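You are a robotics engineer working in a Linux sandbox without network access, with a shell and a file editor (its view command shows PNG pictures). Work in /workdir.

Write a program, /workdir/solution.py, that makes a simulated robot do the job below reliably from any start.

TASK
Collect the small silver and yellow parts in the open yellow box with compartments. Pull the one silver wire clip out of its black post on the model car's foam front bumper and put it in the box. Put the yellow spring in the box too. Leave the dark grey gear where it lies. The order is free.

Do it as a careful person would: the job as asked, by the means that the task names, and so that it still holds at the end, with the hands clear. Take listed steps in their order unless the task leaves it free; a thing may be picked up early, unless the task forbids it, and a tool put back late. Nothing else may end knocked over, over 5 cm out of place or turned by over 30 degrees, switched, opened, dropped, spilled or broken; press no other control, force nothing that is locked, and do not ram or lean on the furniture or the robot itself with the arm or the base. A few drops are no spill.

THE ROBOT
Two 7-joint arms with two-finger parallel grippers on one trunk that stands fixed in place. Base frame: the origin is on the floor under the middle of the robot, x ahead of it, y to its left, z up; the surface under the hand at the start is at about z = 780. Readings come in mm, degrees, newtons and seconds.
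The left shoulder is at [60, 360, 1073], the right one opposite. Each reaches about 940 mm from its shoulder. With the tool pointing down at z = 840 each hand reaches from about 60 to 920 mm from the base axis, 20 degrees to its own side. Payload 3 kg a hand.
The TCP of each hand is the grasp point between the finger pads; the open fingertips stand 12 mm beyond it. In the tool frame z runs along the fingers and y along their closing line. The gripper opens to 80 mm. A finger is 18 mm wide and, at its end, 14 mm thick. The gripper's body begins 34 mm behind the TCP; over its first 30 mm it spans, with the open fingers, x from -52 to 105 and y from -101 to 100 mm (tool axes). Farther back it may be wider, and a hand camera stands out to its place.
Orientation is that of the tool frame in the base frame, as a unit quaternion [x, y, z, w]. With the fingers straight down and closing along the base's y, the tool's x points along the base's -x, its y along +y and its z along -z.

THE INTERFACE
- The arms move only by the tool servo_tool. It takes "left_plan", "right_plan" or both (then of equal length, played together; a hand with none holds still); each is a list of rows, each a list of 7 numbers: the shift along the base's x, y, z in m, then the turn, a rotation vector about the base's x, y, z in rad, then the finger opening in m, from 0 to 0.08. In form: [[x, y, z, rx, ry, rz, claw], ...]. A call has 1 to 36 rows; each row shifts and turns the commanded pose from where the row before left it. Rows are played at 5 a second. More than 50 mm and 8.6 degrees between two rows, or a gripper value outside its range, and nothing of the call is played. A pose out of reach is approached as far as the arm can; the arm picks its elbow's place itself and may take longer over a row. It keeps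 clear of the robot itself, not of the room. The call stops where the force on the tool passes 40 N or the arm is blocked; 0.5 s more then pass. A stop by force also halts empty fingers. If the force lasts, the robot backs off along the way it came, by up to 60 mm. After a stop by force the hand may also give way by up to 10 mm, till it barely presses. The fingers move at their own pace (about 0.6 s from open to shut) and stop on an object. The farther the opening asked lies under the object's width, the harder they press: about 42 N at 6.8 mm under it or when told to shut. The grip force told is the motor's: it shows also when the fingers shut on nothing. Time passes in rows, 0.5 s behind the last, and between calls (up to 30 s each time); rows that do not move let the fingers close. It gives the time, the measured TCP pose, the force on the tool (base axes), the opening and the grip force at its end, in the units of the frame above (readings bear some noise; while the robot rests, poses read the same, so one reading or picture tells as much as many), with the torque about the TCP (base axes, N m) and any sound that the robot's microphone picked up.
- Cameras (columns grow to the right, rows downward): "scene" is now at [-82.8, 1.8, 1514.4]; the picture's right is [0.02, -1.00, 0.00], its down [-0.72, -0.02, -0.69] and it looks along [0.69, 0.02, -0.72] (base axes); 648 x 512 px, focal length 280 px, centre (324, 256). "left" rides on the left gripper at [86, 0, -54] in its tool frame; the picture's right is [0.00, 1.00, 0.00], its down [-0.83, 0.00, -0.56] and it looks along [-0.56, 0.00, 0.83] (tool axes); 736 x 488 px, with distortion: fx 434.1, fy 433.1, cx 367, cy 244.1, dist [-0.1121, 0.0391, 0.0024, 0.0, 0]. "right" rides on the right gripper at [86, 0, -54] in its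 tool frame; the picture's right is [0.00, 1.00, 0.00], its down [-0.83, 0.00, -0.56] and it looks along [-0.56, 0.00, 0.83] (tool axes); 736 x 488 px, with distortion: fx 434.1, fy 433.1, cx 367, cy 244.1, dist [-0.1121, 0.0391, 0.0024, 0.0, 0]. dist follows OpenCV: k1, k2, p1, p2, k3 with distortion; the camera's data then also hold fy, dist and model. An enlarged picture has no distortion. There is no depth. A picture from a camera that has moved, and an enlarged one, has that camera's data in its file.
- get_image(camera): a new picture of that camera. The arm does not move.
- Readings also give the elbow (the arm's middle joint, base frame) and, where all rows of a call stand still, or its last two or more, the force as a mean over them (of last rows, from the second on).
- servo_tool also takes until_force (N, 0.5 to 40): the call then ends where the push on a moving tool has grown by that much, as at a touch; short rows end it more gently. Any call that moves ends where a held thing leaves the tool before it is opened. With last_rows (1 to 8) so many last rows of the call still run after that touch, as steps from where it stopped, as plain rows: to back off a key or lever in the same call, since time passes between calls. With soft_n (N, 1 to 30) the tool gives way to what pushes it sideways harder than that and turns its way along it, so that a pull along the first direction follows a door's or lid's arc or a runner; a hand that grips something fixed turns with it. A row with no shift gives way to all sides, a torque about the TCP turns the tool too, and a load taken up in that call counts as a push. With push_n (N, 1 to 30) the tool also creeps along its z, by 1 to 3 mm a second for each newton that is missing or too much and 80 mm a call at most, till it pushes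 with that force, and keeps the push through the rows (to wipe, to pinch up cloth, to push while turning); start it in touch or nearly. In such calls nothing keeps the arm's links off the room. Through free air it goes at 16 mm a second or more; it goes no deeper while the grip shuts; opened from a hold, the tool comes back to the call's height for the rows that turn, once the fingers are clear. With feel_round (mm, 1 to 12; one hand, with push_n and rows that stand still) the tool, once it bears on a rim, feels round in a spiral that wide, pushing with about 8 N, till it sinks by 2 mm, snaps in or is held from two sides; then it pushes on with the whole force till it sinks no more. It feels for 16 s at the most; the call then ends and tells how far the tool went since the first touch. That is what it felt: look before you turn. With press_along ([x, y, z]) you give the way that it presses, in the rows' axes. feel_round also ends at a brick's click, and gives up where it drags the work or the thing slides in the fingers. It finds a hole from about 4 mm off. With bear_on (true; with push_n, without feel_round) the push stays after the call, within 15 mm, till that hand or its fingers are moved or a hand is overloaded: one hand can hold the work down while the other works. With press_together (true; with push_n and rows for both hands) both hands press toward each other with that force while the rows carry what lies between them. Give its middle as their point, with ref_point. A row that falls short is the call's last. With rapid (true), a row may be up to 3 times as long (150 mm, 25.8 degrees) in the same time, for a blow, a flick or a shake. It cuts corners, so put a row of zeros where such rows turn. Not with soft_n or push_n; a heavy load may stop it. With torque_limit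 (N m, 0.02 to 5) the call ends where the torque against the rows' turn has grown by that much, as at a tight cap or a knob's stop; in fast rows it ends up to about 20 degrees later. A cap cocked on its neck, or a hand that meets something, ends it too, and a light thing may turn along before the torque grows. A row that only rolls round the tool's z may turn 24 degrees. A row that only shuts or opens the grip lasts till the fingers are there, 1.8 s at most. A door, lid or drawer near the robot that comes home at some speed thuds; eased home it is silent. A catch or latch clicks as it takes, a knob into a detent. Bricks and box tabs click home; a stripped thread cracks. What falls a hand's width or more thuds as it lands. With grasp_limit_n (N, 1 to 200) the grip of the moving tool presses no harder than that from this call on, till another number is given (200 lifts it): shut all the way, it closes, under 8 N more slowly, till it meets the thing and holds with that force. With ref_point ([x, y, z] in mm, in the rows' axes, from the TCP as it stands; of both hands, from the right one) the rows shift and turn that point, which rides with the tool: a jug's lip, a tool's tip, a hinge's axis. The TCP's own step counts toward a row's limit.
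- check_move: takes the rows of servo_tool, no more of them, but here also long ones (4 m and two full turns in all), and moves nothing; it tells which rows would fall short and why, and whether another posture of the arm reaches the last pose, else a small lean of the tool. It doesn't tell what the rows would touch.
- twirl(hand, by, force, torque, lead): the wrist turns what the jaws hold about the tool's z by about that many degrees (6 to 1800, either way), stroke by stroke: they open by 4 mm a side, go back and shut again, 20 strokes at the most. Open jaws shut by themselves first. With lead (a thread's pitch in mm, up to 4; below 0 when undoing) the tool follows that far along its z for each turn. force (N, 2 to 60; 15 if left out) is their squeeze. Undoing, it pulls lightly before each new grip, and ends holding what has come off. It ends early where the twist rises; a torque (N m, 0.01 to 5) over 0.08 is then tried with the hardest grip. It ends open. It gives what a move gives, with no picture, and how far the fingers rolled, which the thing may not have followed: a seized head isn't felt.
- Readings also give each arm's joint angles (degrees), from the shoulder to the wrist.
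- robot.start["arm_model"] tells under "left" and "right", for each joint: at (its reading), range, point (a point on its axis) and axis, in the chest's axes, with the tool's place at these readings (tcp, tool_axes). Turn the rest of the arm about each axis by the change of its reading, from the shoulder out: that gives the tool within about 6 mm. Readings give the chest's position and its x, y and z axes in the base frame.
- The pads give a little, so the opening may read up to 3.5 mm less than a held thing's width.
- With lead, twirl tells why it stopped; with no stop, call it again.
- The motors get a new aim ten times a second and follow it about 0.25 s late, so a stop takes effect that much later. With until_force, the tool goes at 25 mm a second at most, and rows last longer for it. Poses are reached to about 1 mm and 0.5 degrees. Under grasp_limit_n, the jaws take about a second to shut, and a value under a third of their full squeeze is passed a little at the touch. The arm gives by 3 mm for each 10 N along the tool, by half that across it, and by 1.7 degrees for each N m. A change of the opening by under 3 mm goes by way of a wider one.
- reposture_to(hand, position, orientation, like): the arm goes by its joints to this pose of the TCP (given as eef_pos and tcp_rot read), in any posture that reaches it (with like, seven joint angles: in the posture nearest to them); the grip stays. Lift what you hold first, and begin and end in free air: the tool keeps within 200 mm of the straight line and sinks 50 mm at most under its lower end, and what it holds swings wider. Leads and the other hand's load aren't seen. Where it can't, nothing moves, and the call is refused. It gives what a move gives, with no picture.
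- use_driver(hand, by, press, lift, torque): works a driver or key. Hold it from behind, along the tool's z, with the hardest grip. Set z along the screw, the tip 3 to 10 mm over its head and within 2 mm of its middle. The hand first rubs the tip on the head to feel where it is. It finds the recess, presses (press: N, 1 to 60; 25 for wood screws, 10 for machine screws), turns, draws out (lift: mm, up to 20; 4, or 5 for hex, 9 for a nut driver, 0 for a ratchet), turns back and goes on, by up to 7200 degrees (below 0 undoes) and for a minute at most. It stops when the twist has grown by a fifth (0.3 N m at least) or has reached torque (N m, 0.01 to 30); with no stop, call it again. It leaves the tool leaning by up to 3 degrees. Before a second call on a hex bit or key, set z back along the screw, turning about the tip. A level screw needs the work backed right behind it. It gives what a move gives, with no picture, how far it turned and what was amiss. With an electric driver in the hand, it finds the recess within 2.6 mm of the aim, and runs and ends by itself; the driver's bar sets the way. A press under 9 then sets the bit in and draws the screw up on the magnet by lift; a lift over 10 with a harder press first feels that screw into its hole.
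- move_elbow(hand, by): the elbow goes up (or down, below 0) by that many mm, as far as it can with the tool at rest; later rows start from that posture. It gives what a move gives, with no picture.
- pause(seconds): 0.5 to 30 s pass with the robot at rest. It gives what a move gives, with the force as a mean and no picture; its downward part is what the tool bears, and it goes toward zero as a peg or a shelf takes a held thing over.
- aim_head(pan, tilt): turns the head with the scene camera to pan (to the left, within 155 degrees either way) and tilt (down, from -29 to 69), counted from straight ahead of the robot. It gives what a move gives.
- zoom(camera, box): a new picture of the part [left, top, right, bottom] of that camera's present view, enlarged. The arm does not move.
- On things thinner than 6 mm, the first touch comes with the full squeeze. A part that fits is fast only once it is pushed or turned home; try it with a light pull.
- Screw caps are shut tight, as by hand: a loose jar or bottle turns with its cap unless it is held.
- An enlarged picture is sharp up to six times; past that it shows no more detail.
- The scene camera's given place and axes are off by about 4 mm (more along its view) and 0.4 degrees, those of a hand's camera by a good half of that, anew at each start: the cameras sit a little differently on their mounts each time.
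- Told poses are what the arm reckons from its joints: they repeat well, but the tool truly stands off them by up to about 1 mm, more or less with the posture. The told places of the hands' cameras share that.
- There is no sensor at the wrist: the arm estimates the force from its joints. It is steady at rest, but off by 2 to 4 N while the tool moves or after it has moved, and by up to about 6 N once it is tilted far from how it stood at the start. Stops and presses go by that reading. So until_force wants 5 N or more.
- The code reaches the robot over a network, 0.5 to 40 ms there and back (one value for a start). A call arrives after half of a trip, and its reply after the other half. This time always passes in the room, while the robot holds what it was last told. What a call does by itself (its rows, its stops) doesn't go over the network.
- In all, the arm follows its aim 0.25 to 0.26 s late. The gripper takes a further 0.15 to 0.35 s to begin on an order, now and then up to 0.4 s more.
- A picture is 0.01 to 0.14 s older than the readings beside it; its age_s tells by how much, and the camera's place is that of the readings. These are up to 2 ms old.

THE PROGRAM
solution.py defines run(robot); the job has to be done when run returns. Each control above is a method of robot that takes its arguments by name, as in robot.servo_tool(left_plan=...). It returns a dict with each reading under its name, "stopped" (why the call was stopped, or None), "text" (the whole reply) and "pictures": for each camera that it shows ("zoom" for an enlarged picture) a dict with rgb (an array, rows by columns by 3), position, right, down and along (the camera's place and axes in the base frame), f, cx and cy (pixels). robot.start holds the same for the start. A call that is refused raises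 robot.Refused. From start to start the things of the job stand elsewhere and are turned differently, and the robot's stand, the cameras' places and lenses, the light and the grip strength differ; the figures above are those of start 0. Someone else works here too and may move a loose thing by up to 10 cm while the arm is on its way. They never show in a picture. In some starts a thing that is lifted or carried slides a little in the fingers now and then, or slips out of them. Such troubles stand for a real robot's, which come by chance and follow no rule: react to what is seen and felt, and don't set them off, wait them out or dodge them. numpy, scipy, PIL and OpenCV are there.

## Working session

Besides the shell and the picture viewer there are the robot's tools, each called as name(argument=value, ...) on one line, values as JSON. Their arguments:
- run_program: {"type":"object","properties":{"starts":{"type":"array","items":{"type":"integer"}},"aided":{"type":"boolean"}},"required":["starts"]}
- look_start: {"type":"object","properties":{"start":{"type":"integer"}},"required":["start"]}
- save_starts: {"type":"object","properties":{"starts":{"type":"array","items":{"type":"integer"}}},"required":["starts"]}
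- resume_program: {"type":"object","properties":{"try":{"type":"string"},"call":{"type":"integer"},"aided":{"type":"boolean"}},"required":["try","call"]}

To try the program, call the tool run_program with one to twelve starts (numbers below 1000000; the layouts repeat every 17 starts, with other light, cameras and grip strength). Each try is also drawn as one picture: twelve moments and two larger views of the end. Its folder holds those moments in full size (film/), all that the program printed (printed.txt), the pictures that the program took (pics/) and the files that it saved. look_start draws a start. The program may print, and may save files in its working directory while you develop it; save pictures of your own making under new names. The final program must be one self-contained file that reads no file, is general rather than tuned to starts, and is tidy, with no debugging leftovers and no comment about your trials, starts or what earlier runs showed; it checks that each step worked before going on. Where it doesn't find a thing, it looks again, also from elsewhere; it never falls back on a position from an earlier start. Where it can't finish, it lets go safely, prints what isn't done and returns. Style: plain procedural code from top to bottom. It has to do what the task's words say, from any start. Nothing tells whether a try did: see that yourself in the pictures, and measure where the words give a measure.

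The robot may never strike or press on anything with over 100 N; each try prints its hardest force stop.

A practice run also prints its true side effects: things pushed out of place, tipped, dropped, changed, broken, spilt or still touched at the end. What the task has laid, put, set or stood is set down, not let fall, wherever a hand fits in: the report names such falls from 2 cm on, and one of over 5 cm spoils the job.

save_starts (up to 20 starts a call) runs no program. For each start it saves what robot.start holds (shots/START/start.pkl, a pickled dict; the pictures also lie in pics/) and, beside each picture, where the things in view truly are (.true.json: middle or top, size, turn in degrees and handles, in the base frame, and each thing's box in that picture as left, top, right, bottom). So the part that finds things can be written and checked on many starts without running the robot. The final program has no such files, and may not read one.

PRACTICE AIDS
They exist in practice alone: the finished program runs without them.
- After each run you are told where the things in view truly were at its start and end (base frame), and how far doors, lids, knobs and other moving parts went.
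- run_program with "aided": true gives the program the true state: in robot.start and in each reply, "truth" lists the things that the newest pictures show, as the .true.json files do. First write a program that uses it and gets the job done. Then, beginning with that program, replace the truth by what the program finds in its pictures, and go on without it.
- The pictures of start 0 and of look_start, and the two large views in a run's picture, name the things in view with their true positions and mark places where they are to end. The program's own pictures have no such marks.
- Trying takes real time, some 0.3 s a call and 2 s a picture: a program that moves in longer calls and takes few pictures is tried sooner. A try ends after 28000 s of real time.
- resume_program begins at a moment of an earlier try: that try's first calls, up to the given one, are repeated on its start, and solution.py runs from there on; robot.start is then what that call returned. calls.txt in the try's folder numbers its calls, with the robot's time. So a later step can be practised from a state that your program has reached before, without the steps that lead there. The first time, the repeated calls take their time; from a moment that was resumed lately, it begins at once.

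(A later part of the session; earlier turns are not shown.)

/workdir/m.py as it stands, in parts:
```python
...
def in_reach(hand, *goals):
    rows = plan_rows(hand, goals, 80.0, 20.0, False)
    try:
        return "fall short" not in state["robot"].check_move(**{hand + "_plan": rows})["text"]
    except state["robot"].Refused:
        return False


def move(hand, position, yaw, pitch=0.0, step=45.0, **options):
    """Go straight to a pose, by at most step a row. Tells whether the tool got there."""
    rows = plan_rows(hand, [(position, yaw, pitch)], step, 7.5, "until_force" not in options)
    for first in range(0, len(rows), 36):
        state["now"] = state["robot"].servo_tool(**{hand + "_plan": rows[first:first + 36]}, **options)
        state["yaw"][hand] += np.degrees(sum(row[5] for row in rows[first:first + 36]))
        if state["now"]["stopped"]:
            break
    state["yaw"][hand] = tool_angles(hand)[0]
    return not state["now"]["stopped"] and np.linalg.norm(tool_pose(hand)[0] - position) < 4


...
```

run_program(starts=[41,42,43,44,45,46,47,48,49,50,51,52])

```text
start 41: the program ran to its end; ended at 129 s after 102 calls; force stops 0; side effects: none; picture: runs/049_start41/film.png
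truly, at the start (base frame, mm): parts tray middle [471.0, 72.0, 795.0], turned -14.0 degrees; shock spring middle [520.0, -160.0, 802.0], turned -90.0 degrees; rear left body pad middle [750.0, -334.0, 955.0], turned to -0.0 degrees (shut -12.0, open 12.0); rear left wheel nut middle [700.0, -276.0, 880.0], turned -90.0 degrees; rear left wheel hub middle [711.0, -276.0, 880.0], turned to 0.0 degrees (shut 0.0, open 360.0); rear left wheel middle [722.0, -276.0, 880.0], turned -90.0 degrees; rear left tyre warmer middle [721.0, -276.0, 879.0], turned -90.0 degrees; left battery strap middle [803.0, -165.0, 881.0], turned to -0.0 degrees (shut 0.0, open 100.0); black battery plug middle [788.0, -104.0, 888.0], turned -90.0 degrees; battery pack middle [803.0, -170.0, 867.0], turned -90.0 degrees; black battery lead middle [836.0, -81.0, 923.0]; front left wheel nut middle [700.0, 54.0, 880.0], turned -90.0 degrees; front left wheel hub middle [712.0, 54.0, 880.0], turned to -0.0 degrees (shut 0.0, open 360.0); front left wheel middle [722.0, 54.0, 880.0], turned -90.0 degrees; motor fan rotor middle [779.0, -50.0, 876.0], turned to 0.0 degrees (shut 0.0, open 360.0); front left tyre warmer middle [722.0, 54.0, 879.0], turned -90.0 degrees
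truly, at the end (base frame, mm): body clip middle [509.0, 26.0, 785.0], turned 163.0 degrees; parts tray middle [471.0, 72.0, 795.0], turned -14.0 degrees; shock spring middle [470.0, 94.0, 806.0], turned -44.0 degrees; hex driver middle [697.0, -584.0, 792.0], turned 4.0 degrees; hex driver middle [700.0, -552.0, 792.0], turned 1.0 degrees; hex driver middle [703.0, -520.0, 792.0], turned -2.0 degrees; wheel wrench middle [660.0, -660.0, 793.0], turned -6.0 degrees; pinion gear middle [460.0, -260.0, 787.0], turned -90.0 degrees; sponge middle [710.0, 460.0, 796.0]
truly, parts that move: rear left body pad turns from -12 (shut) to 12 (open) degrees: -0 at the start, -0 to -0 on the way, -0 at the end; rear left wheel hub turns from 0 (shut) to 360 (open) degrees: 0 at the start, 0 to 0 on the way, 0 at the end; left battery strap turns from 0 (shut) to 100 (open) degrees: -0 at the start, -0 to -0 on the way, -0 at the end; front left wheel hub turns from 0 (shut) to 360 (open) degrees: -0 at the start, -0 to -0 on the way, -0 at the end; motor fan rotor turns from 0 (shut) to 360 (open) degrees: 0 at the start, 0 to 0 on the way, -0 at the end; right battery strap turns from 0 (shut) to 100 (open) degrees: -0 at the start, -0 to -0 on the way, -0 at the end; front left body pad turns from -12 (shut) to 12 (open) degrees: -0 at the start, -0 to 1.9 on the way, 1.7 at the end; front left steering knuckle turns from -18 (shut) to 18 (open) degrees: 0 at the start, 0 to 0 on the way, 0 at the end

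start 42: the program ran to its end; ended at 220 s after 189 calls; force stops 0; side effects: none; picture: runs/049_start42/film.png
truly, at the start (base frame, mm): front left body pad middle [790.0, 137.0, 922.0], turned to -0.0 degrees (shut -12.0, open 12.0); body clip middle [786.0, 137.0, 912.0], turned -90.0 degrees; parts tray middle [351.0, 63.0, 795.0], turned -159.0 degrees; shock spring middle [520.0, -160.0, 802.0], turned -90.0 degrees; rear left body pad middle [750.0, -334.0, 955.0], turned to -0.0 degrees (shut -12.0, open 12.0); rear left wheel nut middle [700.0, -276.0, 880.0], turned -90.0 degrees; rear left wheel hub middle [711.0, -276.0, 880.0], turned to 0.0 degrees (shut 0.0, open 360.0); rear left wheel middle [722.0, -276.0, 880.0], turned -90.0 degrees; rear left tyre warmer middle [721.0, -276.0, 879.0], turned -90.0 degrees; black battery plug middle [788.0, -104.0, 888.0], turned -90.0 degrees; left battery strap middle [803.0, -165.0, 881.0], turned to -0.0 degrees (shut 0.0, open 100.0); black battery lead middle [836.0, -81.0, 923.0]; battery pack middle [803.0, -170.0, 867.0], turned -90.0 degrees; motor fan rotor middle [779.0, -50.0, 876.0], turned to 0.0 degrees (shut 0.0, open 360.0); red battery lead middle [875.0, -93.0, 911.0]; right battery strap middle [883.0, -165.0, 881.0], turned to -0.0 degrees (shut 0.0, open 100.0)
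truly, at the end (base frame, mm): front left body pad middle [790.0, 137.0, 922.0], turned to -0.5 degrees (shut -12.0, open 12.0); body clip middle [297.0, 79.0, 785.0], turned -159.0 degrees; parts tray middle [351.0, 63.0, 795.0], turned -159.0 degrees; shock spring middle [365.0, 44.0, 806.0], turned -9.0 degrees; microfibre cloth middle [461.0, 779.0, 783.0], its own corners [[284.0, 937.0, 783.0], [305.0, 614.0, 784.0], [628.0, 628.0, 783.0], [607.0, 950.0, 785.0]], 100% lying open; hex driver middle [697.0, -584.0, 792.0], turned 4.0 degrees; hex driver middle [700.0, -552.0, 792.0], turned 1.0 degrees; hex driver middle [703.0, -520.0, 792.0], turned -2.0 degrees; wheel wrench middle [660.0, -660.0, 793.0], turned -6.0 degrees; pinion gear middle [460.0, -260.0, 787.0], turned -90.0 degrees; sponge middle [710.0, 460.0, 796.0]
truly, parts that move: front left body pad turns from -12 (shut) to 12 (open) degrees: -0 at the start, -0.5 to -0 on the way, -0.5 at the end; rear left body pad turns from -12 (shut) to 12 (open) degrees: -0 at the start, -0 to -0 on the way, -0 at the end; rear left wheel hub turns from 0 (shut) to 360 (open) degrees: 0 at the start, 0 to 0 on the way, 0 at the end; left battery strap turns from 0 (shut) to 100 (open) degrees: -0 at the start, -0 to -0 on the way, -0 at the end; motor fan rotor turns from 0 (shut) to 360 (open) degrees: 0 at the start, 0 to 0 on the way, 0 at the end; right battery strap turns from 0 (shut) to 100 (open) degrees: -0 at the start, -0 to -0 on the way, -0 at the end; front left wheel hub turns from 0 (shut) to 360 (open) degrees: -0 at the start, -0 to -0 on the way, -0 at the end; front left steering knuckle turns from -18 (shut) to 18 (open) degrees: 0 at the start, 0 to 0 on the way, 0 at the end

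start 43: the program ran to its end; ended at 165 s after 132 calls; force stops 0; side effects: none; picture: runs/049_start43/film.png
truly, at the start (base frame, mm): front left body pad middle [740.0, 187.0, 922.0], turned to -0.0 degrees (shut -12.0, open 12.0); body clip middle [736.0, 187.0, 912.0], turned -90.0 degrees; parts tray middle [389.0, 305.0, 795.0], turned -29.0 degrees; shock spring middle [470.0, -110.0, 802.0], turned -90.0 degrees; rear left body pad middle [700.0, -284.0, 955.0], turned to -0.0 degrees (shut -12.0, open 12.0); rear left wheel nut middle [650.0, -226.0, 880.0], turned -90.0 degrees; rear left wheel hub middle [662.0, -226.0, 880.0], turned to 0.0 degrees (shut 0.0, open 360.0); rear left wheel middle [672.0, -226.0, 880.0], turned -90.0 degrees; rear left tyre warmer middle [671.0, -226.0, 879.0], turned -90.0 degrees; black battery plug middle [738.0, -54.0, 888.0], turned -90.0 degrees; left battery strap middle [753.0, -115.0, 881.0], turned to -0.0 degrees (shut 0.0, open 100.0); black battery lead middle [786.0, -31.0, 923.0]; socket screw middle [409.0, 355.0, 786.0], turned 152.0 degrees; motor fan rotor middle [729.0, 0.0, 876.0], turned to 0.0 degrees (shut 0.0, open 360.0); socket screw middle [457.0, 324.0, 786.0], turned -25.0 degrees; battery pack middle [753.0, -120.0, 867.0], turned -90.0 degrees
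truly, at the end (base frame, mm): front left body pad middle [740.0, 187.0, 922.0], turned to 0.5 degrees (shut -12.0, open 12.0); body clip middle [410.0, 251.0, 785.0], turned 151.0 degrees; parts tray middle [389.0, 305.0, 795.0], turned -29.0 degrees; shock spring middle [402.0, 261.0, 797.0], turned 161.0 degrees; socket screw middle [354.0, 362.0, 786.0], turned 82.0 degrees; socket screw middle [409.0, 355.0, 786.0], turned 152.0 degrees; hex driver middle [647.0, -534.0, 792.0], turned 4.0 degrees; hex driver middle [650.0, -502.0, 792.0], turned 1.0 degrees; wheel wrench middle [610.0, -610.0, 793.0], turned -6.0 degrees; hex driver middle [653.0, -470.0, 792.0], turned -2.0 degrees; socket screw middle [457.0, 324.0, 786.0], turned -25.0 degrees; socket screw middle [351.0, 293.0, 786.0], turned 37.0 degrees; sponge middle [660.0, 510.0, 796.0]; microfibre cloth middle [411.0, 829.0, 783.0], its own corners [[234.0, 987.0, 783.0], [255.0, 664.0, 784.0], [578.0, 678.0, 783.0], [557.0, 1000.0, 785.0]], 100% lying open; socket screw middle [405.0, 284.0, 786.0], turned 132.0 degrees; socket screw middle [434.0, 271.0, 786.0], turned -14.0 degrees
truly, parts that move: front left body pad turns from -12 (shut) to 12 (open) degrees: -0 at the start, -0 to 0.5 on the way, 0.5 at the end; rear left body pad turns from -12 (shut) to 12 (open) degrees: -0 at the start, -0 to -0 on the way, -0 at the end; rear left wheel hub turns from 0 (shut) to 360 (open) degrees: 0 at the start, 0 to 0 on the way, 0 at the end; left battery strap turns from 0 (shut) to 100 (open) degrees: -0 at the start, -0 to -0 on the way, -0 at the end; motor fan rotor turns from 0 (shut) to 360 (open) degrees: 0 at the start, 0 to 0 on the way, -0 at the end; front left wheel hub turns from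 0 (shut) to 360 (open) degrees: -0 at the start, -0 to -0 on the way, 0 at the end; front left steering knuckle turns from -18 (shut) to 18 (open) degrees: 0 at the start, 0 to 0 on the way, 0 at the end; middle body pad turns from -4 (shut) to 44 (open) degrees: -0 at the start, -0 to -0 on the way, -0 at the end

start 44: the program ran to its end; ended at 126 s after 103 calls; force stops 0; side effects: none; picture: runs/049_start44/film.png
truly, at the start (base frame, mm): front left body pad middle [790.0, 87.0, 922.0], turned to -0.0 degrees (shut -12.0, open 12.0); body clip middle [786.0, 87.0, 912.0], turned -90.0 degrees; parts tray middle [391.0, 5.0, 795.0], turned 128.0 degrees; shock spring middle [520.0, -210.0, 802.0], turned -90.0 degrees; black battery plug middle [788.0, -154.0, 888.0], turned -90.0 degrees; rear left wheel nut middle [700.0, -326.0, 880.0], turned -90.0 degrees; rear left wheel hub middle [711.0, -326.0, 880.0], turned to 0.0 degrees (shut 0.0, open 360.0); rear left wheel middle [722.0, -326.0, 880.0], turned -90.0 degrees; rear left body pad middle [750.0, -384.0, 955.0], turned to -0.0 degrees (shut -12.0, open 12.0); rear left tyre warmer middle [721.0, -326.0, 879.0], turned -90.0 degrees; black battery lead middle [836.0, -131.0, 923.0]; left battery strap middle [803.0, -215.0, 881.0], turned to -0.0 degrees (shut 0.0, open 100.0); motor fan rotor middle [779.0, -100.0, 876.0], turned to 0.0 degrees (shut 0.0, open 360.0); battery pack middle [803.0, -220.0, 867.0], turned -90.0 degrees; front left wheel nut middle [700.0, 4.0, 880.0], turned -90.0 degrees; front left wheel hub middle [712.0, 4.0, 880.0], turned to -0.0 degrees (shut 0.0, open 360.0)
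truly, at the end (base frame, mm): front left body pad middle [790.0, 87.0, 922.0], turned to 0.3 degrees (shut -12.0, open 12.0); body clip middle [398.0, 44.0, 785.0], turned -143.0 degrees; parts tray middle [391.0, 5.0, 795.0], turned 128.0 degrees; shock spring middle [375.0, -16.0, 806.0], turned -81.0 degrees; microfibre cloth middle [461.0, 729.0, 783.0], its own corners [[284.0, 887.0, 783.0], [305.0, 564.0, 784.0], [628.0, 578.0, 783.0], [607.0, 900.0, 785.0]], 100% lying open; pinion gear middle [460.0, -310.0, 787.0], turned -90.0 degrees; hex driver middle [703.0, -570.0, 792.0], turned -2.0 degrees; hex driver middle [700.0, -602.0, 792.0], turned 1.0 degrees; hex driver middle [697.0, -634.0, 792.0], turned 4.0 degrees; wheel wrench middle [660.0, -710.0, 793.0], turned -6.0 degrees; rear left wheel nut middle [700.0, -326.0, 880.0], turned -90.0 degrees
truly, parts that move: front left body pad turns from -12 (shut) to 12 (open) degrees: -0 at the start, -0 to 0.4 on the way, 0.3 at the end; rear left wheel hub turns from 0 (shut) to 360 (open) degrees: 0 at the start, 0 to 0 on the way, 0 at the end; rear left body pad turns from -12 (shut) to 12 (open) degrees: -0 at the start, -0 to -0 on the way, -0 at the end; left battery strap turns from 0 (shut) to 100 (open) degrees: -0 at the start, -0 to -0 on the way, -0 at the end; motor fan rotor turns from 0 (shut) to 360 (open) degrees: 0 at the start, 0 to 0 on the way, -0 at the end; front left wheel hub turns from 0 (shut) to 360 (open) degrees: -0 at the start, -0 to -0 on the way, -0 at the end; front left steering knuckle turns from -18 (shut) to 18 (open) degrees: 0 at the start, 0 to 0 on the way, 0 at the end; front right body pad turns from -12 (shut) to 12 (open) degrees: -0 at the start, -0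 to -0 on the way, -0 at the end

start 45: the program ran to its end; ended at 160 s after 135 calls; force stops 0; side effects: none; picture: runs/049_start45/film.png
truly, at the start (base frame, mm): front left body pad middle [790.0, 137.0, 922.0], turned to -0.0 degrees (shut -12.0, open 12.0); body clip middle [786.0, 137.0, 912.0], turned -90.0 degrees; parts tray middle [408.0, 225.0, 795.0], turned -19.0 degrees; shock spring middle [520.0, -160.0, 802.0], turned -90.0 degrees; black battery plug middle [788.0, -104.0, 888.0], turned -90.0 degrees; black battery lead middle [836.0, -81.0, 923.0]; motor fan rotor middle [779.0, -50.0, 876.0], turned to 0.0 degrees (shut 0.0, open 360.0); front left wheel nut middle [700.0, 54.0, 880.0], turned -90.0 degrees; front left wheel hub middle [712.0, 54.0, 880.0], turned to -0.0 degrees (shut 0.0, open 360.0); front left wheel middle [722.0, 54.0, 880.0], turned -90.0 degrees; front left steering knuckle middle [732.0, 54.0, 882.0], turned to 0.0 degrees (shut -18.0, open 18.0); left battery strap middle [803.0, -165.0, 881.0], turned to -0.0 degrees (shut 0.0, open 100.0); front left tyre warmer middle [722.0, 54.0, 879.0], turned -90.0 degrees; rear left wheel nut middle [700.0, -276.0, 880.0], turned -90.0 degrees; rear left body pad middle [750.0, -334.0, 955.0], turned to -0.0 degrees (shut -12.0, open 12.0); rear left wheel hub middle [711.0, -276.0, 880.0], turned to 0.0 degrees (shut 0.0, open 360.0)
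truly, at the end (base frame, mm): front left body pad middle [790.0, 137.0, 922.0], turned to -2.7 degrees (shut -12.0, open 12.0); body clip middle [448.0, 157.0, 785.0], turned -115.0 degrees; parts tray middle [408.0, 225.0, 795.0], turned -19.0 degrees; shock spring middle [408.0, 251.0, 806.0], turned -78.0 degrees; microfibre cloth middle [461.0, 779.0, 783.0], its own corners [[284.0, 937.0, 783.0], [305.0, 614.0, 784.0], [628.0, 628.0, 783.0], [607.0, 950.0, 785.0]], 100% lying open; hex driver middle [697.0, -584.0, 792.0], turned 4.0 degrees; hex driver middle [700.0, -552.0, 792.0], turned 1.0 degrees; hex driver middle [703.0, -520.0, 792.0], turned -2.0 degrees; socket screw middle [419.0, 277.0, 786.0], turned 163.0 degrees; socket screw middle [362.0, 275.0, 786.0], turned 93.0 degrees; wheel wrench middle [660.0, -660.0, 793.0], turned -6.0 degrees; pinion gear middle [460.0, -260.0, 787.0], turned -90.0 degrees; socket screw middle [471.0, 256.0, 786.0], turned -14.0 degrees; sponge middle [710.0, 460.0, 796.0]
truly, parts that move: front left body pad turns from -12 (shut) to 12 (open) degrees: -0 at the start, -2.7 to -0 on the way, -2.7 at the end; motor fan rotor turns from 0 (shut) to 360 (open) degrees: 0 at the start, 0 to 0 on the way, -0 at the end; front left wheel hub turns from 0 (shut) to 360 (open) degrees: -0 at the start, -0 to -0 on the way, -0 at the end; front left steering knuckle turns from -18 (shut) to 18 (open) degrees: 0 at the start, 0 to 0 on the way, 0 at the end; left battery strap turns from 0 (shut) to 100 (open) degrees: -0 at the start, -0 to -0 on the way, -0 at the end; rear left body pad turns from -12 (shut) to 12 (open) degrees: -0 at the start, -0 to -0 on the way, -0 at the end; rear left wheel hub turns from 0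 (shut) to 360 (open) degrees: 0 at the start, 0 to 0 on the way, 0 at the end; middle body pad turns from -4 (shut) to 44 (open) degrees: -0 at the start, -0 to -0 on the way, -0 at the end

start 46: the program ran to its end; ended at 387 s after 910 calls; force stops 0; side effects: none; picture: runs/049_start46/film.png
truly, at the start (base frame, mm): front left body pad middle [790.0, 87.0, 922.0], turned to -0.0 degrees (shut -12.0, open 12.0); body clip middle [786.0, 87.0, 912.0], turned -90.0 degrees; parts tray middle [428.0, -19.0, 795.0], turned -13.0 degrees; shock spring middle [520.0, -210.0, 802.0], turned -90.0 degrees; rear left body pad middle [750.0, -384.0, 955.0], turned to -0.0 degrees (shut -12.0, open 12.0); rear left wheel nut middle [700.0, -326.0, 880.0], turned -90.0 degrees; rear left wheel hub middle [711.0, -326.0, 880.0], turned to 0.0 degrees (shut 0.0, open 360.0); rear left wheel middle [722.0, -326.0, 880.0], turned -90.0 degrees; rear left tyre warmer middle [721.0, -326.0, 879.0], turned -90.0 degrees; black battery plug middle [788.0, -154.0, 888.0], turned -90.0 degrees; left battery strap middle [803.0, -215.0, 881.0], turned to -0.0 degrees (shut 0.0, open 100.0); black battery lead middle [836.0, -131.0, 923.0]; battery pack middle [803.0, -220.0, 867.0], turned -90.0 degrees; motor fan rotor middle [779.0, -100.0, 876.0], turned to 0.0 degrees (shut 0.0, open 360.0); red battery lead middle [875.0, -143.0, 911.0]; front left wheel nut middle [700.0, 4.0, 880.0], turned -90.0 degrees
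truly, at the end (base frame, mm): front left body pad middle [790.0, 87.0, 922.0], turned to 0.4 degrees (shut -12.0, open 12.0); body clip middle [442.0, -56.0, 788.0], turned 167.0 degrees; parts tray middle [407.0, -14.0, 795.0], turned -13.0 degrees; shock spring middle [405.0, 6.0, 806.0], turned -43.0 degrees; microfibre cloth middle [461.0, 729.0, 783.0], its own corners [[284.0, 887.0, 783.0], [305.0, 564.0, 784.0], [628.0, 578.0, 783.0], [607.0, 900.0, 785.0]], 100% lying open; pinion gear middle [460.0, -310.0, 787.0], turned -90.0 degrees; hex driver middle [703.0, -570.0, 792.0], turned -2.0 degrees; hex driver middle [700.0, -602.0, 792.0], turned 1.0 degrees; hex driver middle [697.0, -634.0, 792.0], turned 4.0 degrees; wheel wrench middle [660.0, -710.0, 793.0], turned -6.0 degrees; rear left wheel nut middle [700.0, -326.0, 880.0], turned -90.0 degrees
truly, parts that move: front left body pad turns from -12 (shut) to 12 (open) degrees: -0 at the start, -0 to 0.6 on the way, 0.4 at the end; rear left body pad turns from -12 (shut) to 12 (open) degrees: -0 at the start, -0 to -0 on the way, -0 at the end; rear left wheel hub turns from 0 (shut) to 360 (open) degrees: 0 at the start, 0 to 0 on the way, 0 at the end; left battery strap turns from 0 (shut) to 100 (open) degrees: -0 at the start, -0 to -0 on the way, -0 at the end; motor fan rotor turns from 0 (shut) to 360 (open) degrees: 0 at the start, 0 to 0 on the way, -0 at the end; front left wheel hub turns from 0 (shut) to 360 (open) degrees: -0 at the start, -0 to -0 on the way, -0 at the end; front left steering knuckle turns from -18 (shut) to 18 (open) degrees: 0 at the start, 0 to 0 on the way, 0 at the end; middle body pad turns from -4 (shut) to 44 (open) degrees: -0 at the start, -0 to -0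 on the way, -0 at the end
Not done: the yellow spring was not seen in the box.

start 47: the program ran to its end; ended at 127 s after 104 calls; force stops 0; side effects: none; picture: runs/049_start47/film.png
truly, at the start (base frame, mm): parts tray middle [488.0, 160.0, 795.0], turned 118.0 degrees; shock spring middle [570.0, -160.0, 802.0], turned -90.0 degrees; rear left wheel nut middle [750.0, -276.0, 880.0], turned -90.0 degrees; rear left wheel hub middle [761.0, -276.0, 880.0], turned to 0.0 degrees (shut 0.0, open 360.0); rear left wheel middle [772.0, -276.0, 880.0], turned -90.0 degrees; rear left tyre warmer middle [771.0, -276.0, 879.0], turned -90.0 degrees; left battery strap middle [853.0, -165.0, 881.0], turned to -0.0 degrees (shut 0.0, open 100.0); black battery plug middle [838.0, -104.0, 888.0], turned -90.0 degrees; battery pack middle [853.0, -170.0, 867.0], turned -90.0 degrees; black battery lead middle [886.0, -81.0, 923.0]; motor fan rotor middle [829.0, -50.0, 876.0], turned to 0.0 degrees (shut 0.0, open 360.0); leaf crumb middle [765.0, -246.0, 784.0], turned -112.0 degrees; pinion gear middle [510.0, -260.0, 787.0], turned -90.0 degrees; plastic shaving middle [731.0, -325.0, 784.0], turned -112.0 degrees; leaf crumb middle [771.0, -287.0, 784.0], turned -112.0 degrees; dry grass stalk middle [697.0, -348.0, 784.0], turned -112.0 degrees
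truly, at the end (base frame, mm): body clip middle [502.0, 192.0, 785.0], turned -156.0 degrees; parts tray middle [488.0, 160.0, 795.0], turned 118.0 degrees; shock spring middle [474.0, 144.0, 806.0], turned -2.0 degrees; microfibre cloth middle [511.0, 779.0, 783.0], its own corners [[334.0, 937.0, 783.0], [355.0, 614.0, 784.0], [678.0, 628.0, 783.0], [657.0, 950.0, 785.0]], 100% lying open; hex driver middle [747.0, -584.0, 792.0], turned 4.0 degrees; hex driver middle [750.0, -552.0, 792.0], turned 1.0 degrees; pinion gear middle [510.0, -260.0, 787.0], turned -90.0 degrees; hex driver middle [753.0, -520.0, 792.0], turned -2.0 degrees
truly, parts that move: rear left wheel hub turns from 0 (shut) to 360 (open) degrees: 0 at the start, 0 to 0 on the way, 0 at the end; left battery strap turns from 0 (shut) to 100 (open) degrees: -0 at the start, -0 to -0 on the way, -0 at the end; motor fan rotor turns from 0 (shut) to 360 (open) degrees: 0 at the start, 0 to 0 on the way, 0 at the end; front left body pad turns from -12 (shut) to 12 (open) degrees: -0 at the start, -0 to 3.3 on the way, 3.3 at the end; front left wheel hub turns from 0 (shut) to 360 (open) degrees: -0 at the start, -0 to -0 on the way, -0 at the end; front left steering knuckle turns from -18 (shut) to 18 (open) degrees: 0 at the start, 0 to 0 on the way, 0 at the end; car power button slides from 0 (shut) to 2 (open) mm: -0 at the start, -0 to -0 on the way, -0 at the end; front right body pad turns from -12 (shut) to 12 (open) degrees: -0 at the start, -0 to -0 on the way, -0 at the end

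start 48: the program ran to its end; ended at 128 s after 104 calls; force stops 0; side effects: none; picture: runs/049_start48/film.png
truly, at the start (base frame, mm): front left body pad middle [790.0, 187.0, 922.0], turned to -0.0 degrees (shut -12.0, open 12.0); body clip middle [786.0, 187.0, 912.0], turned -90.0 degrees; parts tray middle [499.0, 105.0, 795.0], turned -84.0 degrees; shock spring middle [520.0, -110.0, 802.0], turned -90.0 degrees; socket screw middle [497.0, 48.0, 786.0], turned -69.0 degrees; pinion gear middle [460.0, -210.0, 787.0], turned -90.0 degrees; socket screw middle [491.0, 80.0, 786.0], turned 77.0 degrees; socket screw middle [553.0, 61.0, 786.0], turned -79.0 degrees; socket screw middle [467.0, 129.0, 786.0], turned -18.0 degrees; socket screw middle [551.0, 117.0, 786.0], turned 98.0 degrees; sponge middle [710.0, 510.0, 796.0]; socket screw middle [526.0, 167.0, 786.0], turned 27.0 degrees; front left wheel nut middle [700.0, 104.0, 880.0], turned -90.0 degrees; rear left wheel nut middle [700.0, -226.0, 880.0], turned -90.0 degrees; dusting brush middle [730.0, 390.0, 791.0], turned -4.0 degrees; front left wheel hub middle [712.0, 104.0, 880.0], turned to -0.0 degrees (shut 0.0, open 360.0)
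truly, at the end (base frame, mm): front left body pad middle [790.0, 188.0, 922.0], turned to -8.4 degrees (shut -12.0, open 12.0); body clip middle [470.0, 64.0, 785.0], turned 130.0 degrees; parts tray middle [499.0, 105.0, 795.0], turned -84.0 degrees; shock spring middle [518.0, 113.0, 806.0], turned -24.0 degrees; hex driver middle [697.0, -534.0, 792.0], turned 4.0 degrees; hex driver middle [700.0, -502.0, 792.0], turned 1.0 degrees; microfibre cloth middle [461.0, 829.0, 783.0], its own corners [[284.0, 987.0, 783.0], [305.0, 664.0, 784.0], [627.0, 678.0, 783.0], [607.0, 1000.0, 785.0]], 100% lying open; wheel wrench middle [660.0, -610.0, 793.0], turned -6.0 degrees; hex driver middle [703.0, -470.0, 792.0], turned -2.0 degrees; sponge middle [710.0, 510.0, 796.0]
truly, parts that move: front left body pad turns from -12 (shut) to 12 (open) degrees: -0 at the start, -8.4 to -0 on the way, -8.4 at the end; front left wheel hub turns from 0 (shut) to 360 (open) degrees: -0 at the start, -0 to -0 on the way, -0 at the end; front left steering knuckle turns from -18 (shut) to 18 (open) degrees: 0 at the start, 0 to 0 on the way, 0 at the end; motor fan rotor turns from 0 (shut) to 360 (open) degrees: 0 at the start, 0 to 0 on the way, 0 at the end; middle body pad turns from -4 (shut) to 44 (open) degrees: -0 at the start, -0 to -0 on the way, -0 at the end; car power button slides from 0 (shut) to 2 (open) mm: -0 at the start, -0 to -0 on the way, -0 at the end; front right steering knuckle turns from -18 (shut) to 18 (open) degrees: -0 at the start, -0 to -0 on the way, -0 at the end; left battery strap turns from 0 (shut) to 100 (open) degrees: -0 at the start, -0 to -0 on the way, -0 at the end

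start 49: the program ran to its end; ended at 131 s after 105 calls; force stops 0; side effects: none; picture: runs/049_start49/film.png
truly, at the start (base frame, mm): front left body pad middle [790.0, 137.0, 922.0], turned to -0.0 degrees (shut -12.0, open 12.0); body clip middle [786.0, 137.0, 912.0], turned -90.0 degrees; parts tray middle [389.0, 187.0, 795.0], turned -39.0 degrees; shock spring middle [520.0, -160.0, 802.0], turned -90.0 degrees; rear left wheel nut middle [700.0, -276.0, 880.0], turned -90.0 degrees; rear left wheel hub middle [712.0, -276.0, 880.0], turned to 0.0 degrees (shut 0.0, open 360.0); front left wheel nut middle [700.0, 54.0, 880.0], turned -90.0 degrees; rear left wheel middle [722.0, -276.0, 880.0], turned -90.0 degrees; black battery plug middle [789.0, -104.0, 888.0], turned -90.0 degrees; front left wheel hub middle [712.0, 54.0, 880.0], turned to -0.0 degrees (shut 0.0, open 360.0); rear left tyre warmer middle [722.0, -276.0, 879.0], turned -90.0 degrees; front left wheel middle [722.0, 54.0, 880.0], turned -90.0 degrees; motor fan rotor middle [779.0, -50.0, 876.0], turned to 0.0 degrees (shut 0.0, open 360.0); front left tyre warmer middle [722.0, 54.0, 879.0], turned -90.0 degrees; front left steering knuckle middle [732.0, 54.0, 882.0], turned to 0.0 degrees (shut -18.0, open 18.0); rear left body pad middle [750.0, -334.0, 955.0], turned to -0.0 degrees (shut -12.0, open 12.0)
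truly, at the end (base frame, mm): body clip middle [402.0, 129.0, 785.0], turned 140.0 degrees; parts tray middle [389.0, 187.0, 795.0], turned -39.0 degrees; shock spring middle [398.0, 209.0, 806.0], turned -69.0 degrees; microfibre cloth middle [461.0, 779.0, 783.0], its own corners [[284.0, 937.0, 783.0], [305.0, 614.0, 784.0], [627.0, 628.0, 783.0], [607.0, 950.0, 785.0]], 100% lying open; hex driver middle [697.0, -584.0, 792.0], turned 4.0 degrees; hex driver middle [700.0, -552.0, 792.0], turned 1.0 degrees; hex driver middle [703.0, -520.0, 792.0], turned -2.0 degrees; wheel wrench middle [660.0, -660.0, 793.0], turned -6.0 degrees; pinion gear middle [460.0, -260.0, 787.0], turned -90.0 degrees; socket screw middle [364.0, 250.0, 786.0], turned 72.0 degrees; socket screw middle [417.0, 233.0, 786.0], turned 143.0 degrees; sponge middle [710.0, 460.0, 796.0]
truly, parts that move: front left body pad turns from -12 (shut) to 12 (open) degrees: -0 at the start, -0.5 to -0 on the way, -0.5 at the end; rear left wheel hub turns from 0 (shut) to 360 (open) degrees: 0 at the start, 0 to 0 on the way, 0 at the end; front left wheel hub turns from 0 (shut) to 360 (open) degrees: -0 at the start, -0 to -0 on the way, -0 at the end; motor fan rotor turns from 0 (shut) to 360 (open) degrees: 0 at the start, 0 to 0 on the way, 0 at the end; front left steering knuckle turns from -18 (shut) to 18 (open) degrees: 0 at the start, 0 to 0 on the way, 0 at the end; rear left body pad turns from -12 (shut) to 12 (open) degrees: -0 at the start, -0 to -0 on the way, -0 at the end; middle body pad turns from -4 (shut) to 44 (open) degrees: -0 at the start, -0 to -0 on the way, -0 at the end; car power button slides from 0 (shut) to 2 (open) mm: -0 at the start, -0 to -0 on the way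, -0 at the end

start 50: the program ran to its end; ended at 136 s after 106 calls; force stops 0; side effects: none; picture: runs/049_start50/film.png
truly, at the start (base frame, mm): front left body pad middle [790.0, 87.0, 922.0], turned to -0.0 degrees (shut -12.0, open 12.0); body clip middle [786.0, 87.0, 912.0], turned -90.0 degrees; parts tray middle [361.0, -12.0, 795.0], turned -80.0 degrees; shock spring middle [520.0, -210.0, 802.0], turned -90.0 degrees; rear left wheel nut middle [700.0, -326.0, 880.0], turned -90.0 degrees; rear left wheel hub middle [711.0, -326.0, 880.0], turned to 0.0 degrees (shut 0.0, open 360.0); rear left wheel middle [722.0, -326.0, 880.0], turned -90.0 degrees; rear left body pad middle [750.0, -384.0, 955.0], turned to -0.0 degrees (shut -12.0, open 12.0); rear left tyre warmer middle [721.0, -326.0, 879.0], turned -90.0 degrees; black battery plug middle [788.0, -154.0, 888.0], turned -90.0 degrees; motor fan rotor middle [779.0, -100.0, 876.0], turned to 0.0 degrees (shut 0.0, open 360.0); left battery strap middle [803.0, -215.0, 881.0], turned to -0.0 degrees (shut 0.0, open 100.0); front left wheel nut middle [700.0, 4.0, 880.0], turned -90.0 degrees; black battery lead middle [836.0, -131.0, 923.0]; front left wheel hub middle [712.0, 4.0, 880.0], turned to -0.0 degrees (shut 0.0, open 360.0); front left wheel middle [722.0, 4.0, 880.0], turned -90.0 degrees
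truly, at the end (base frame, mm): front left body pad middle [790.0, 86.0, 922.0], turned to 8.5 degrees (shut -12.0, open 12.0); body clip middle [336.0, -63.0, 788.0], turned 7.0 degrees; parts tray middle [361.0, -12.0, 795.0], turned -80.0 degrees; shock spring middle [380.0, -1.0, 806.0], turned -20.0 degrees; microfibre cloth middle [461.0, 729.0, 783.0], its own corners [[284.0, 887.0, 783.0], [305.0, 564.0, 784.0], [628.0, 578.0, 783.0], [607.0, 900.0, 785.0]], 100% lying open; pinion gear middle [460.0, -310.0, 787.0], turned -90.0 degrees; hex driver middle [703.0, -570.0, 792.0], turned -2.0 degrees; hex driver middle [700.0, -602.0, 792.0], turned 1.0 degrees; hex driver middle [697.0, -634.0, 792.0], turned 4.0 degrees; wheel wrench middle [660.0, -710.0, 793.0], turned -6.0 degrees; rear left wheel nut middle [700.0, -326.0, 880.0], turned -90.0 degrees
truly, parts that move: front left body pad turns from -12 (shut) to 12 (open) degrees: -0 at the start, -0 to 8.5 on the way, 8.5 at the end; rear left wheel hub turns from 0 (shut) to 360 (open) degrees: 0 at the start, 0 to 0 on the way, 0 at the end; rear left body pad turns from -12 (shut) to 12 (open) degrees: -0 at the start, -0 to -0 on the way, -0 at the end; motor fan rotor turns from 0 (shut) to 360 (open) degrees: 0 at the start, 0 to 0 on the way, 0 at the end; left battery strap turns from 0 (shut) to 100 (open) degrees: -0 at the start, -0 to -0 on the way, -0 at the end; front left wheel hub turns from 0 (shut) to 360 (open) degrees: -0 at the start, -0 to -0 on the way, -0 at the end; front left steering knuckle turns from -18 (shut) to 18 (open) degrees: 0 at the start, 0 to 0 on the way, 0 at the end; middle body pad turns from -4 (shut) to 44 (open) degrees: -0 at the start, -0 to -0 on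 the way, -0 at the end

start 51: the program ran to its end; ended at 132 s after 102 calls; force stops 0; side effects: none; picture: runs/049_start51/film.png
truly, at the start (base frame, mm): front left body pad middle [740.0, 187.0, 922.0], turned to -0.0 degrees (shut -12.0, open 12.0); body clip middle [736.0, 187.0, 912.0], turned -90.0 degrees; parts tray middle [382.0, 7.0, 795.0], turned -89.0 degrees; shock spring middle [470.0, -110.0, 802.0], turned -90.0 degrees; rear left body pad middle [700.0, -284.0, 955.0], turned to -0.0 degrees (shut -12.0, open 12.0); rear left wheel nut middle [650.0, -226.0, 880.0], turned -90.0 degrees; rear left wheel hub middle [662.0, -226.0, 880.0], turned to 0.0 degrees (shut 0.0, open 360.0); rear left wheel middle [672.0, -226.0, 880.0], turned -90.0 degrees; rear left tyre warmer middle [671.0, -226.0, 879.0], turned -90.0 degrees; black battery plug middle [738.0, -54.0, 888.0], turned -90.0 degrees; left battery strap middle [753.0, -115.0, 881.0], turned to -0.0 degrees (shut 0.0, open 100.0); black battery lead middle [786.0, -31.0, 923.0]; battery pack middle [753.0, -120.0, 867.0], turned -90.0 degrees; motor fan rotor middle [729.0, 0.0, 876.0], turned to 0.0 degrees (shut 0.0, open 360.0); red battery lead middle [825.0, -43.0, 911.0]; front left wheel nut middle [650.0, 104.0, 880.0], turned -90.0 degrees
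truly, at the end (base frame, mm): front left body pad middle [740.0, 187.0, 922.0], turned to 3.9 degrees (shut -12.0, open 12.0); body clip middle [355.0, -26.0, 785.0], turned 179.0 degrees; parts tray middle [382.0, 7.0, 795.0], turned -89.0 degrees; shock spring middle [403.0, 15.0, 806.0], turned -29.0 degrees; hex driver middle [647.0, -534.0, 792.0], turned 4.0 degrees; hex driver middle [650.0, -502.0, 792.0], turned 1.0 degrees; wheel wrench middle [610.0, -610.0, 793.0], turned -6.0 degrees; hex driver middle [653.0, -470.0, 792.0], turned -2.0 degrees; sponge middle [660.0, 510.0, 796.0]; pliers middle [661.0, -678.0, 788.0], turned 5.0 degrees; rear left body pad middle [700.0, -284.0, 955.0], turned to -0.0 degrees (shut -12.0, open 12.0)
truly, parts that move: front left body pad turns from -12 (shut) to 12 (open) degrees: -0 at the start, -0 to 3.9 on the way, 3.9 at the end; rear left body pad turns from -12 (shut) to 12 (open) degrees: -0 at the start, -0 to -0 on the way, -0 at the end; rear left wheel hub turns from 0 (shut) to 360 (open) degrees: 0 at the start, 0 to 0 on the way, 0 at the end; left battery strap turns from 0 (shut) to 100 (open) degrees: -0 at the start, -0 to -0 on the way, -0 at the end; motor fan rotor turns from 0 (shut) to 360 (open) degrees: 0 at the start, 0 to 0 on the way, -0 at the end; right battery strap turns from 0 (shut) to 100 (open) degrees: -0 at the start, -0 to -0 on the way, -0 at the end; front left wheel hub turns from 0 (shut) to 360 (open) degrees: -0 at the start, -0 to -0 on the way, 0 at the end; front left steering knuckle turns from -18 (shut) to 18 (open) degrees: 0 at the start, 0 to 0 on the way, 0 at the end

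start 52: the program ran to its end; ended at 128 s after 106 calls; force stops 0; side effects: none; picture: runs/049_start52/film.png
truly, at the start (base frame, mm): front left body pad middle [840.0, 87.0, 922.0], turned to -0.0 degrees (shut -12.0, open 12.0); body clip middle [836.0, 87.0, 912.0], turned -90.0 degrees; parts tray middle [479.0, 201.0, 795.0], turned 88.0 degrees; shock spring middle [570.0, -210.0, 802.0], turned -90.0 degrees; rear left wheel nut middle [750.0, -326.0, 880.0], turned -90.0 degrees; rear left wheel hub middle [761.0, -326.0, 880.0], turned to 0.0 degrees (shut 0.0, open 360.0); rear left body pad middle [800.0, -384.0, 955.0], turned to -0.0 degrees (shut -12.0, open 12.0); rear left wheel middle [772.0, -326.0, 880.0], turned -90.0 degrees; black battery plug middle [838.0, -154.0, 888.0], turned -90.0 degrees; rear left tyre warmer middle [771.0, -326.0, 879.0], turned -90.0 degrees; front left wheel nut middle [750.0, 4.0, 880.0], turned -90.0 degrees; front left wheel hub middle [762.0, 4.0, 880.0], turned to -0.0 degrees (shut 0.0, open 360.0); motor fan rotor middle [829.0, -100.0, 876.0], turned to 0.0 degrees (shut 0.0, open 360.0); front left wheel middle [772.0, 4.0, 880.0], turned -90.0 degrees; black battery lead middle [886.0, -131.0, 923.0]; front left tyre warmer middle [772.0, 4.0, 879.0], turned -90.0 degrees
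truly, at the end (base frame, mm): body clip middle [517.0, 246.0, 785.0], turned -93.0 degrees; parts tray middle [479.0, 201.0, 795.0], turned 88.0 degrees; shock spring middle [458.0, 196.0, 806.0], turned -32.0 degrees; microfibre cloth middle [511.0, 729.0, 783.0], its own corners [[334.0, 887.0, 783.0], [355.0, 564.0, 784.0], [678.0, 578.0, 783.0], [657.0, 900.0, 785.0]], 100% lying open; pinion gear middle [510.0, -310.0, 787.0], turned -90.0 degrees; socket screw middle [431.0, 252.0, 786.0], turned 92.0 degrees; socket screw middle [489.0, 257.0, 786.0], turned 103.0 degrees; hex driver middle [750.0, -602.0, 792.0], turned 1.0 degrees; hex driver middle [753.0, -570.0, 792.0], turned -2.0 degrees; hex driver middle [747.0, -634.0, 792.0], turned 4.0 degrees
truly, parts that move: front left body pad turns from -12 (shut) to 12 (open) degrees: -0 at the start, -0 to 0.5 on the way, 0.4 at the end; rear left wheel hub turns from 0 (shut) to 360 (open) degrees: 0 at the start, 0 to 0 on the way, 0 at the end; rear left body pad turns from -12 (shut) to 12 (open) degrees: -0 at the start, -0 to -0 on the way, -0 at the end; front left wheel hub turns from 0 (shut) to 360 (open) degrees: -0 at the start, -0 to -0 on the way, -0 at the end; motor fan rotor turns from 0 (shut) to 360 (open) degrees: 0 at the start, 0 to 0 on the way, 0 at the end; front left steering knuckle turns from -18 (shut) to 18 (open) degrees: 0 at the start, 0 to 0 on the way, 0 at the end; car power button slides from 0 (shut) to 2 (open) mm: -0 at the start, -0 to -0 on the way, -0 at the end; front right body pad turns from -12 (shut) to 12 (open) degrees: -0 at the start, -0 to -0 on the way, -0 at the end
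```

View /workdir/runs/049_start46/film.png

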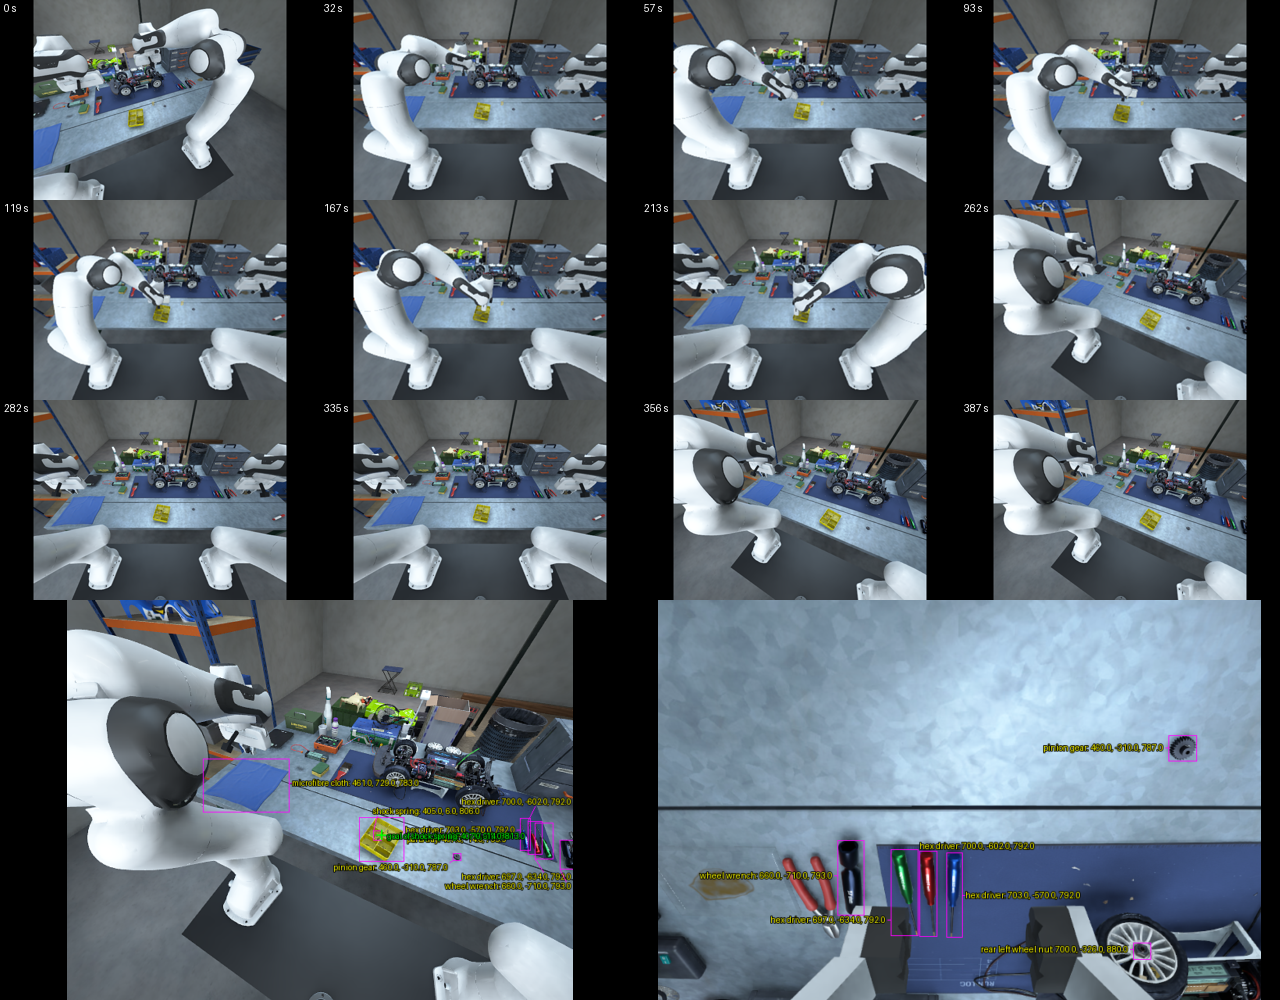

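```bash
cd /workdir; ls runs/049_start46 runs/049_start46/pics | head -120 | tr '\n' ' '; echo; awk '{k=$4; if(k==p){n++}else{if(p!="")printf "%s%s ",(n>1?n"x":""),p; n=1; if(k=="zoom") printf "[#%s]",$1}; p=k}' runs/049_start46/calls.txt | sed 's/servo_tool/S/g; s/check_move/c/g; s/pause //g; s/zoom//g' | fold -w 220; for s in 41 42 43 44 45 47 48 49 50 51 52; do cat runs/049_start$s/printed.txt; done
```

```text
runs/049_start46: calls.txt film film.png pics printed.txt solution.py  runs/049_start46/pics: 000_left.json 000_left.png 000_right.json 000_right.png 000_scene.json 000_scene.png 005_scene.json 005_scene.png 006_zoom.json 006_zoom.png 007_zoom.json 007_zoom.png 012_zoom.json 012_zoom.png 018_zoom.json 018_zoom.png 022_zoom.json 022_zoom.png 026_zoom.json 026_zoom.png 029_zoom.json 029_zoom.png 049_zoom.json 049_zoom.png 052_zoom.json 052_zoom.png 054_zoom.json 054_zoom.png 056_zoom.json 056_zoom.png 060_zoom.json 060_zoom.png 063_zoom.json 063_zoom.png 065_zoom.json 065_zoom.png 067_zoom.json 067_zoom.png 071_zoom.json 071_zoom.png 074_zoom.json 074_zoom.png 078_zoom.json 078_zoom.png 092_zoom.json 092_zoom.png 097_zoom.json 097_zoom.png 099_zoom.json 099_zoom.png 103_zoom.json 103_zoom.png 123_zoom.json 123_zoom.png 126_zoom.json 126_zoom.png 130_zoom.json 130_zoom.png 136_zoom.json 136_zoom.png 138_zoom.json 138_zoom.png 144_zoom.json 144_zoom.png 146_zoom.json 146_zoom.png 157_zoom.json 157_zoom.png 162_zoom.json 162_zoom.png 171_zoom.json 171_zoom.png 173_zoom.json 173_zoom.png 175_zoom.json 175_zoom.png 176_zoom.json 176_zoom.png 181_zoom.json 181_zoom.png 186_zoom.json 186_zoom.png 193_zoom.json 193_zoom.png 205_zoom.json 205_zoom.png 213_zoom.json 213_zoom.png 214_zoom.json 214_zoom.png 215_zoom.json 215_zoom.png 216_zoom.json 216_zoom.png 217_zoom.json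 217_zoom.png 219_scene.json 219_scene.png 220_zoom.json 220_zoom.png 221_zoom.json 221_zoom.png 229_zoom.json 229_zoom.png 268_scene.json 268_scene.png 269_zoom.json 269_zoom.png 270_zoom.json 270_zoom.png 271_zoom.json 
2xS aim_head get_image [#5]2x c S [#10] 2xS [#14] 2xS [#18] S [#21] S [#24] 9xS c 2xS c S [#40] [#42] [#44] [#46] c S [#50] [#52] [#54] [#56] c S [#60] [#62] c S [#66] 7xS c S [#77] c S [#81] [#83] c S [#87] c 11xS c S [
#103] [#105] c S [#109] c 2xS [#114] [#116] c 3xS [#122] [#124] c 6xS [#133] c S [#137] 4xS c S [#145] [#147] S [#149]2x c S [#154] c 2xS [#159] c 3xS [#165] c 6xS c S [#176] 6xS [#183]5x aim_head get_image [#190]2x 4xc 
2xS [#199] 35xc S aim_head get_image [#238]6x aim_head get_image [#246]2x 4xc 2xS [#255] 103xc S aim_head get_image [#362]6x aim_head get_image [#370]2x 4xc 2xS [#379] 136xc S aim_head get_image [#519]6x aim_head get_ima
ge [#527]2x 4xc 2xS [#536] 27xc S aim_head get_image [#567]6x aim_head get_image [#575]2x 4xc 2xS [#584] 35xc S aim_head get_image [#623]5x aim_head get_image [#630]2x 4xc 2xS [#639] 122xc S aim_head get_image [#765]6x a
im_head get_image [#773]2x 4xc 2xS [#782] 28xc S aim_head get_image [#814]6x aim_head get_image [#822]2x 4xc 2xS [#831] 29xc S aim_head get_image [#864]6x aim_head get_image [#872]2x 4xc 2xS [#881] 28xc 
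```

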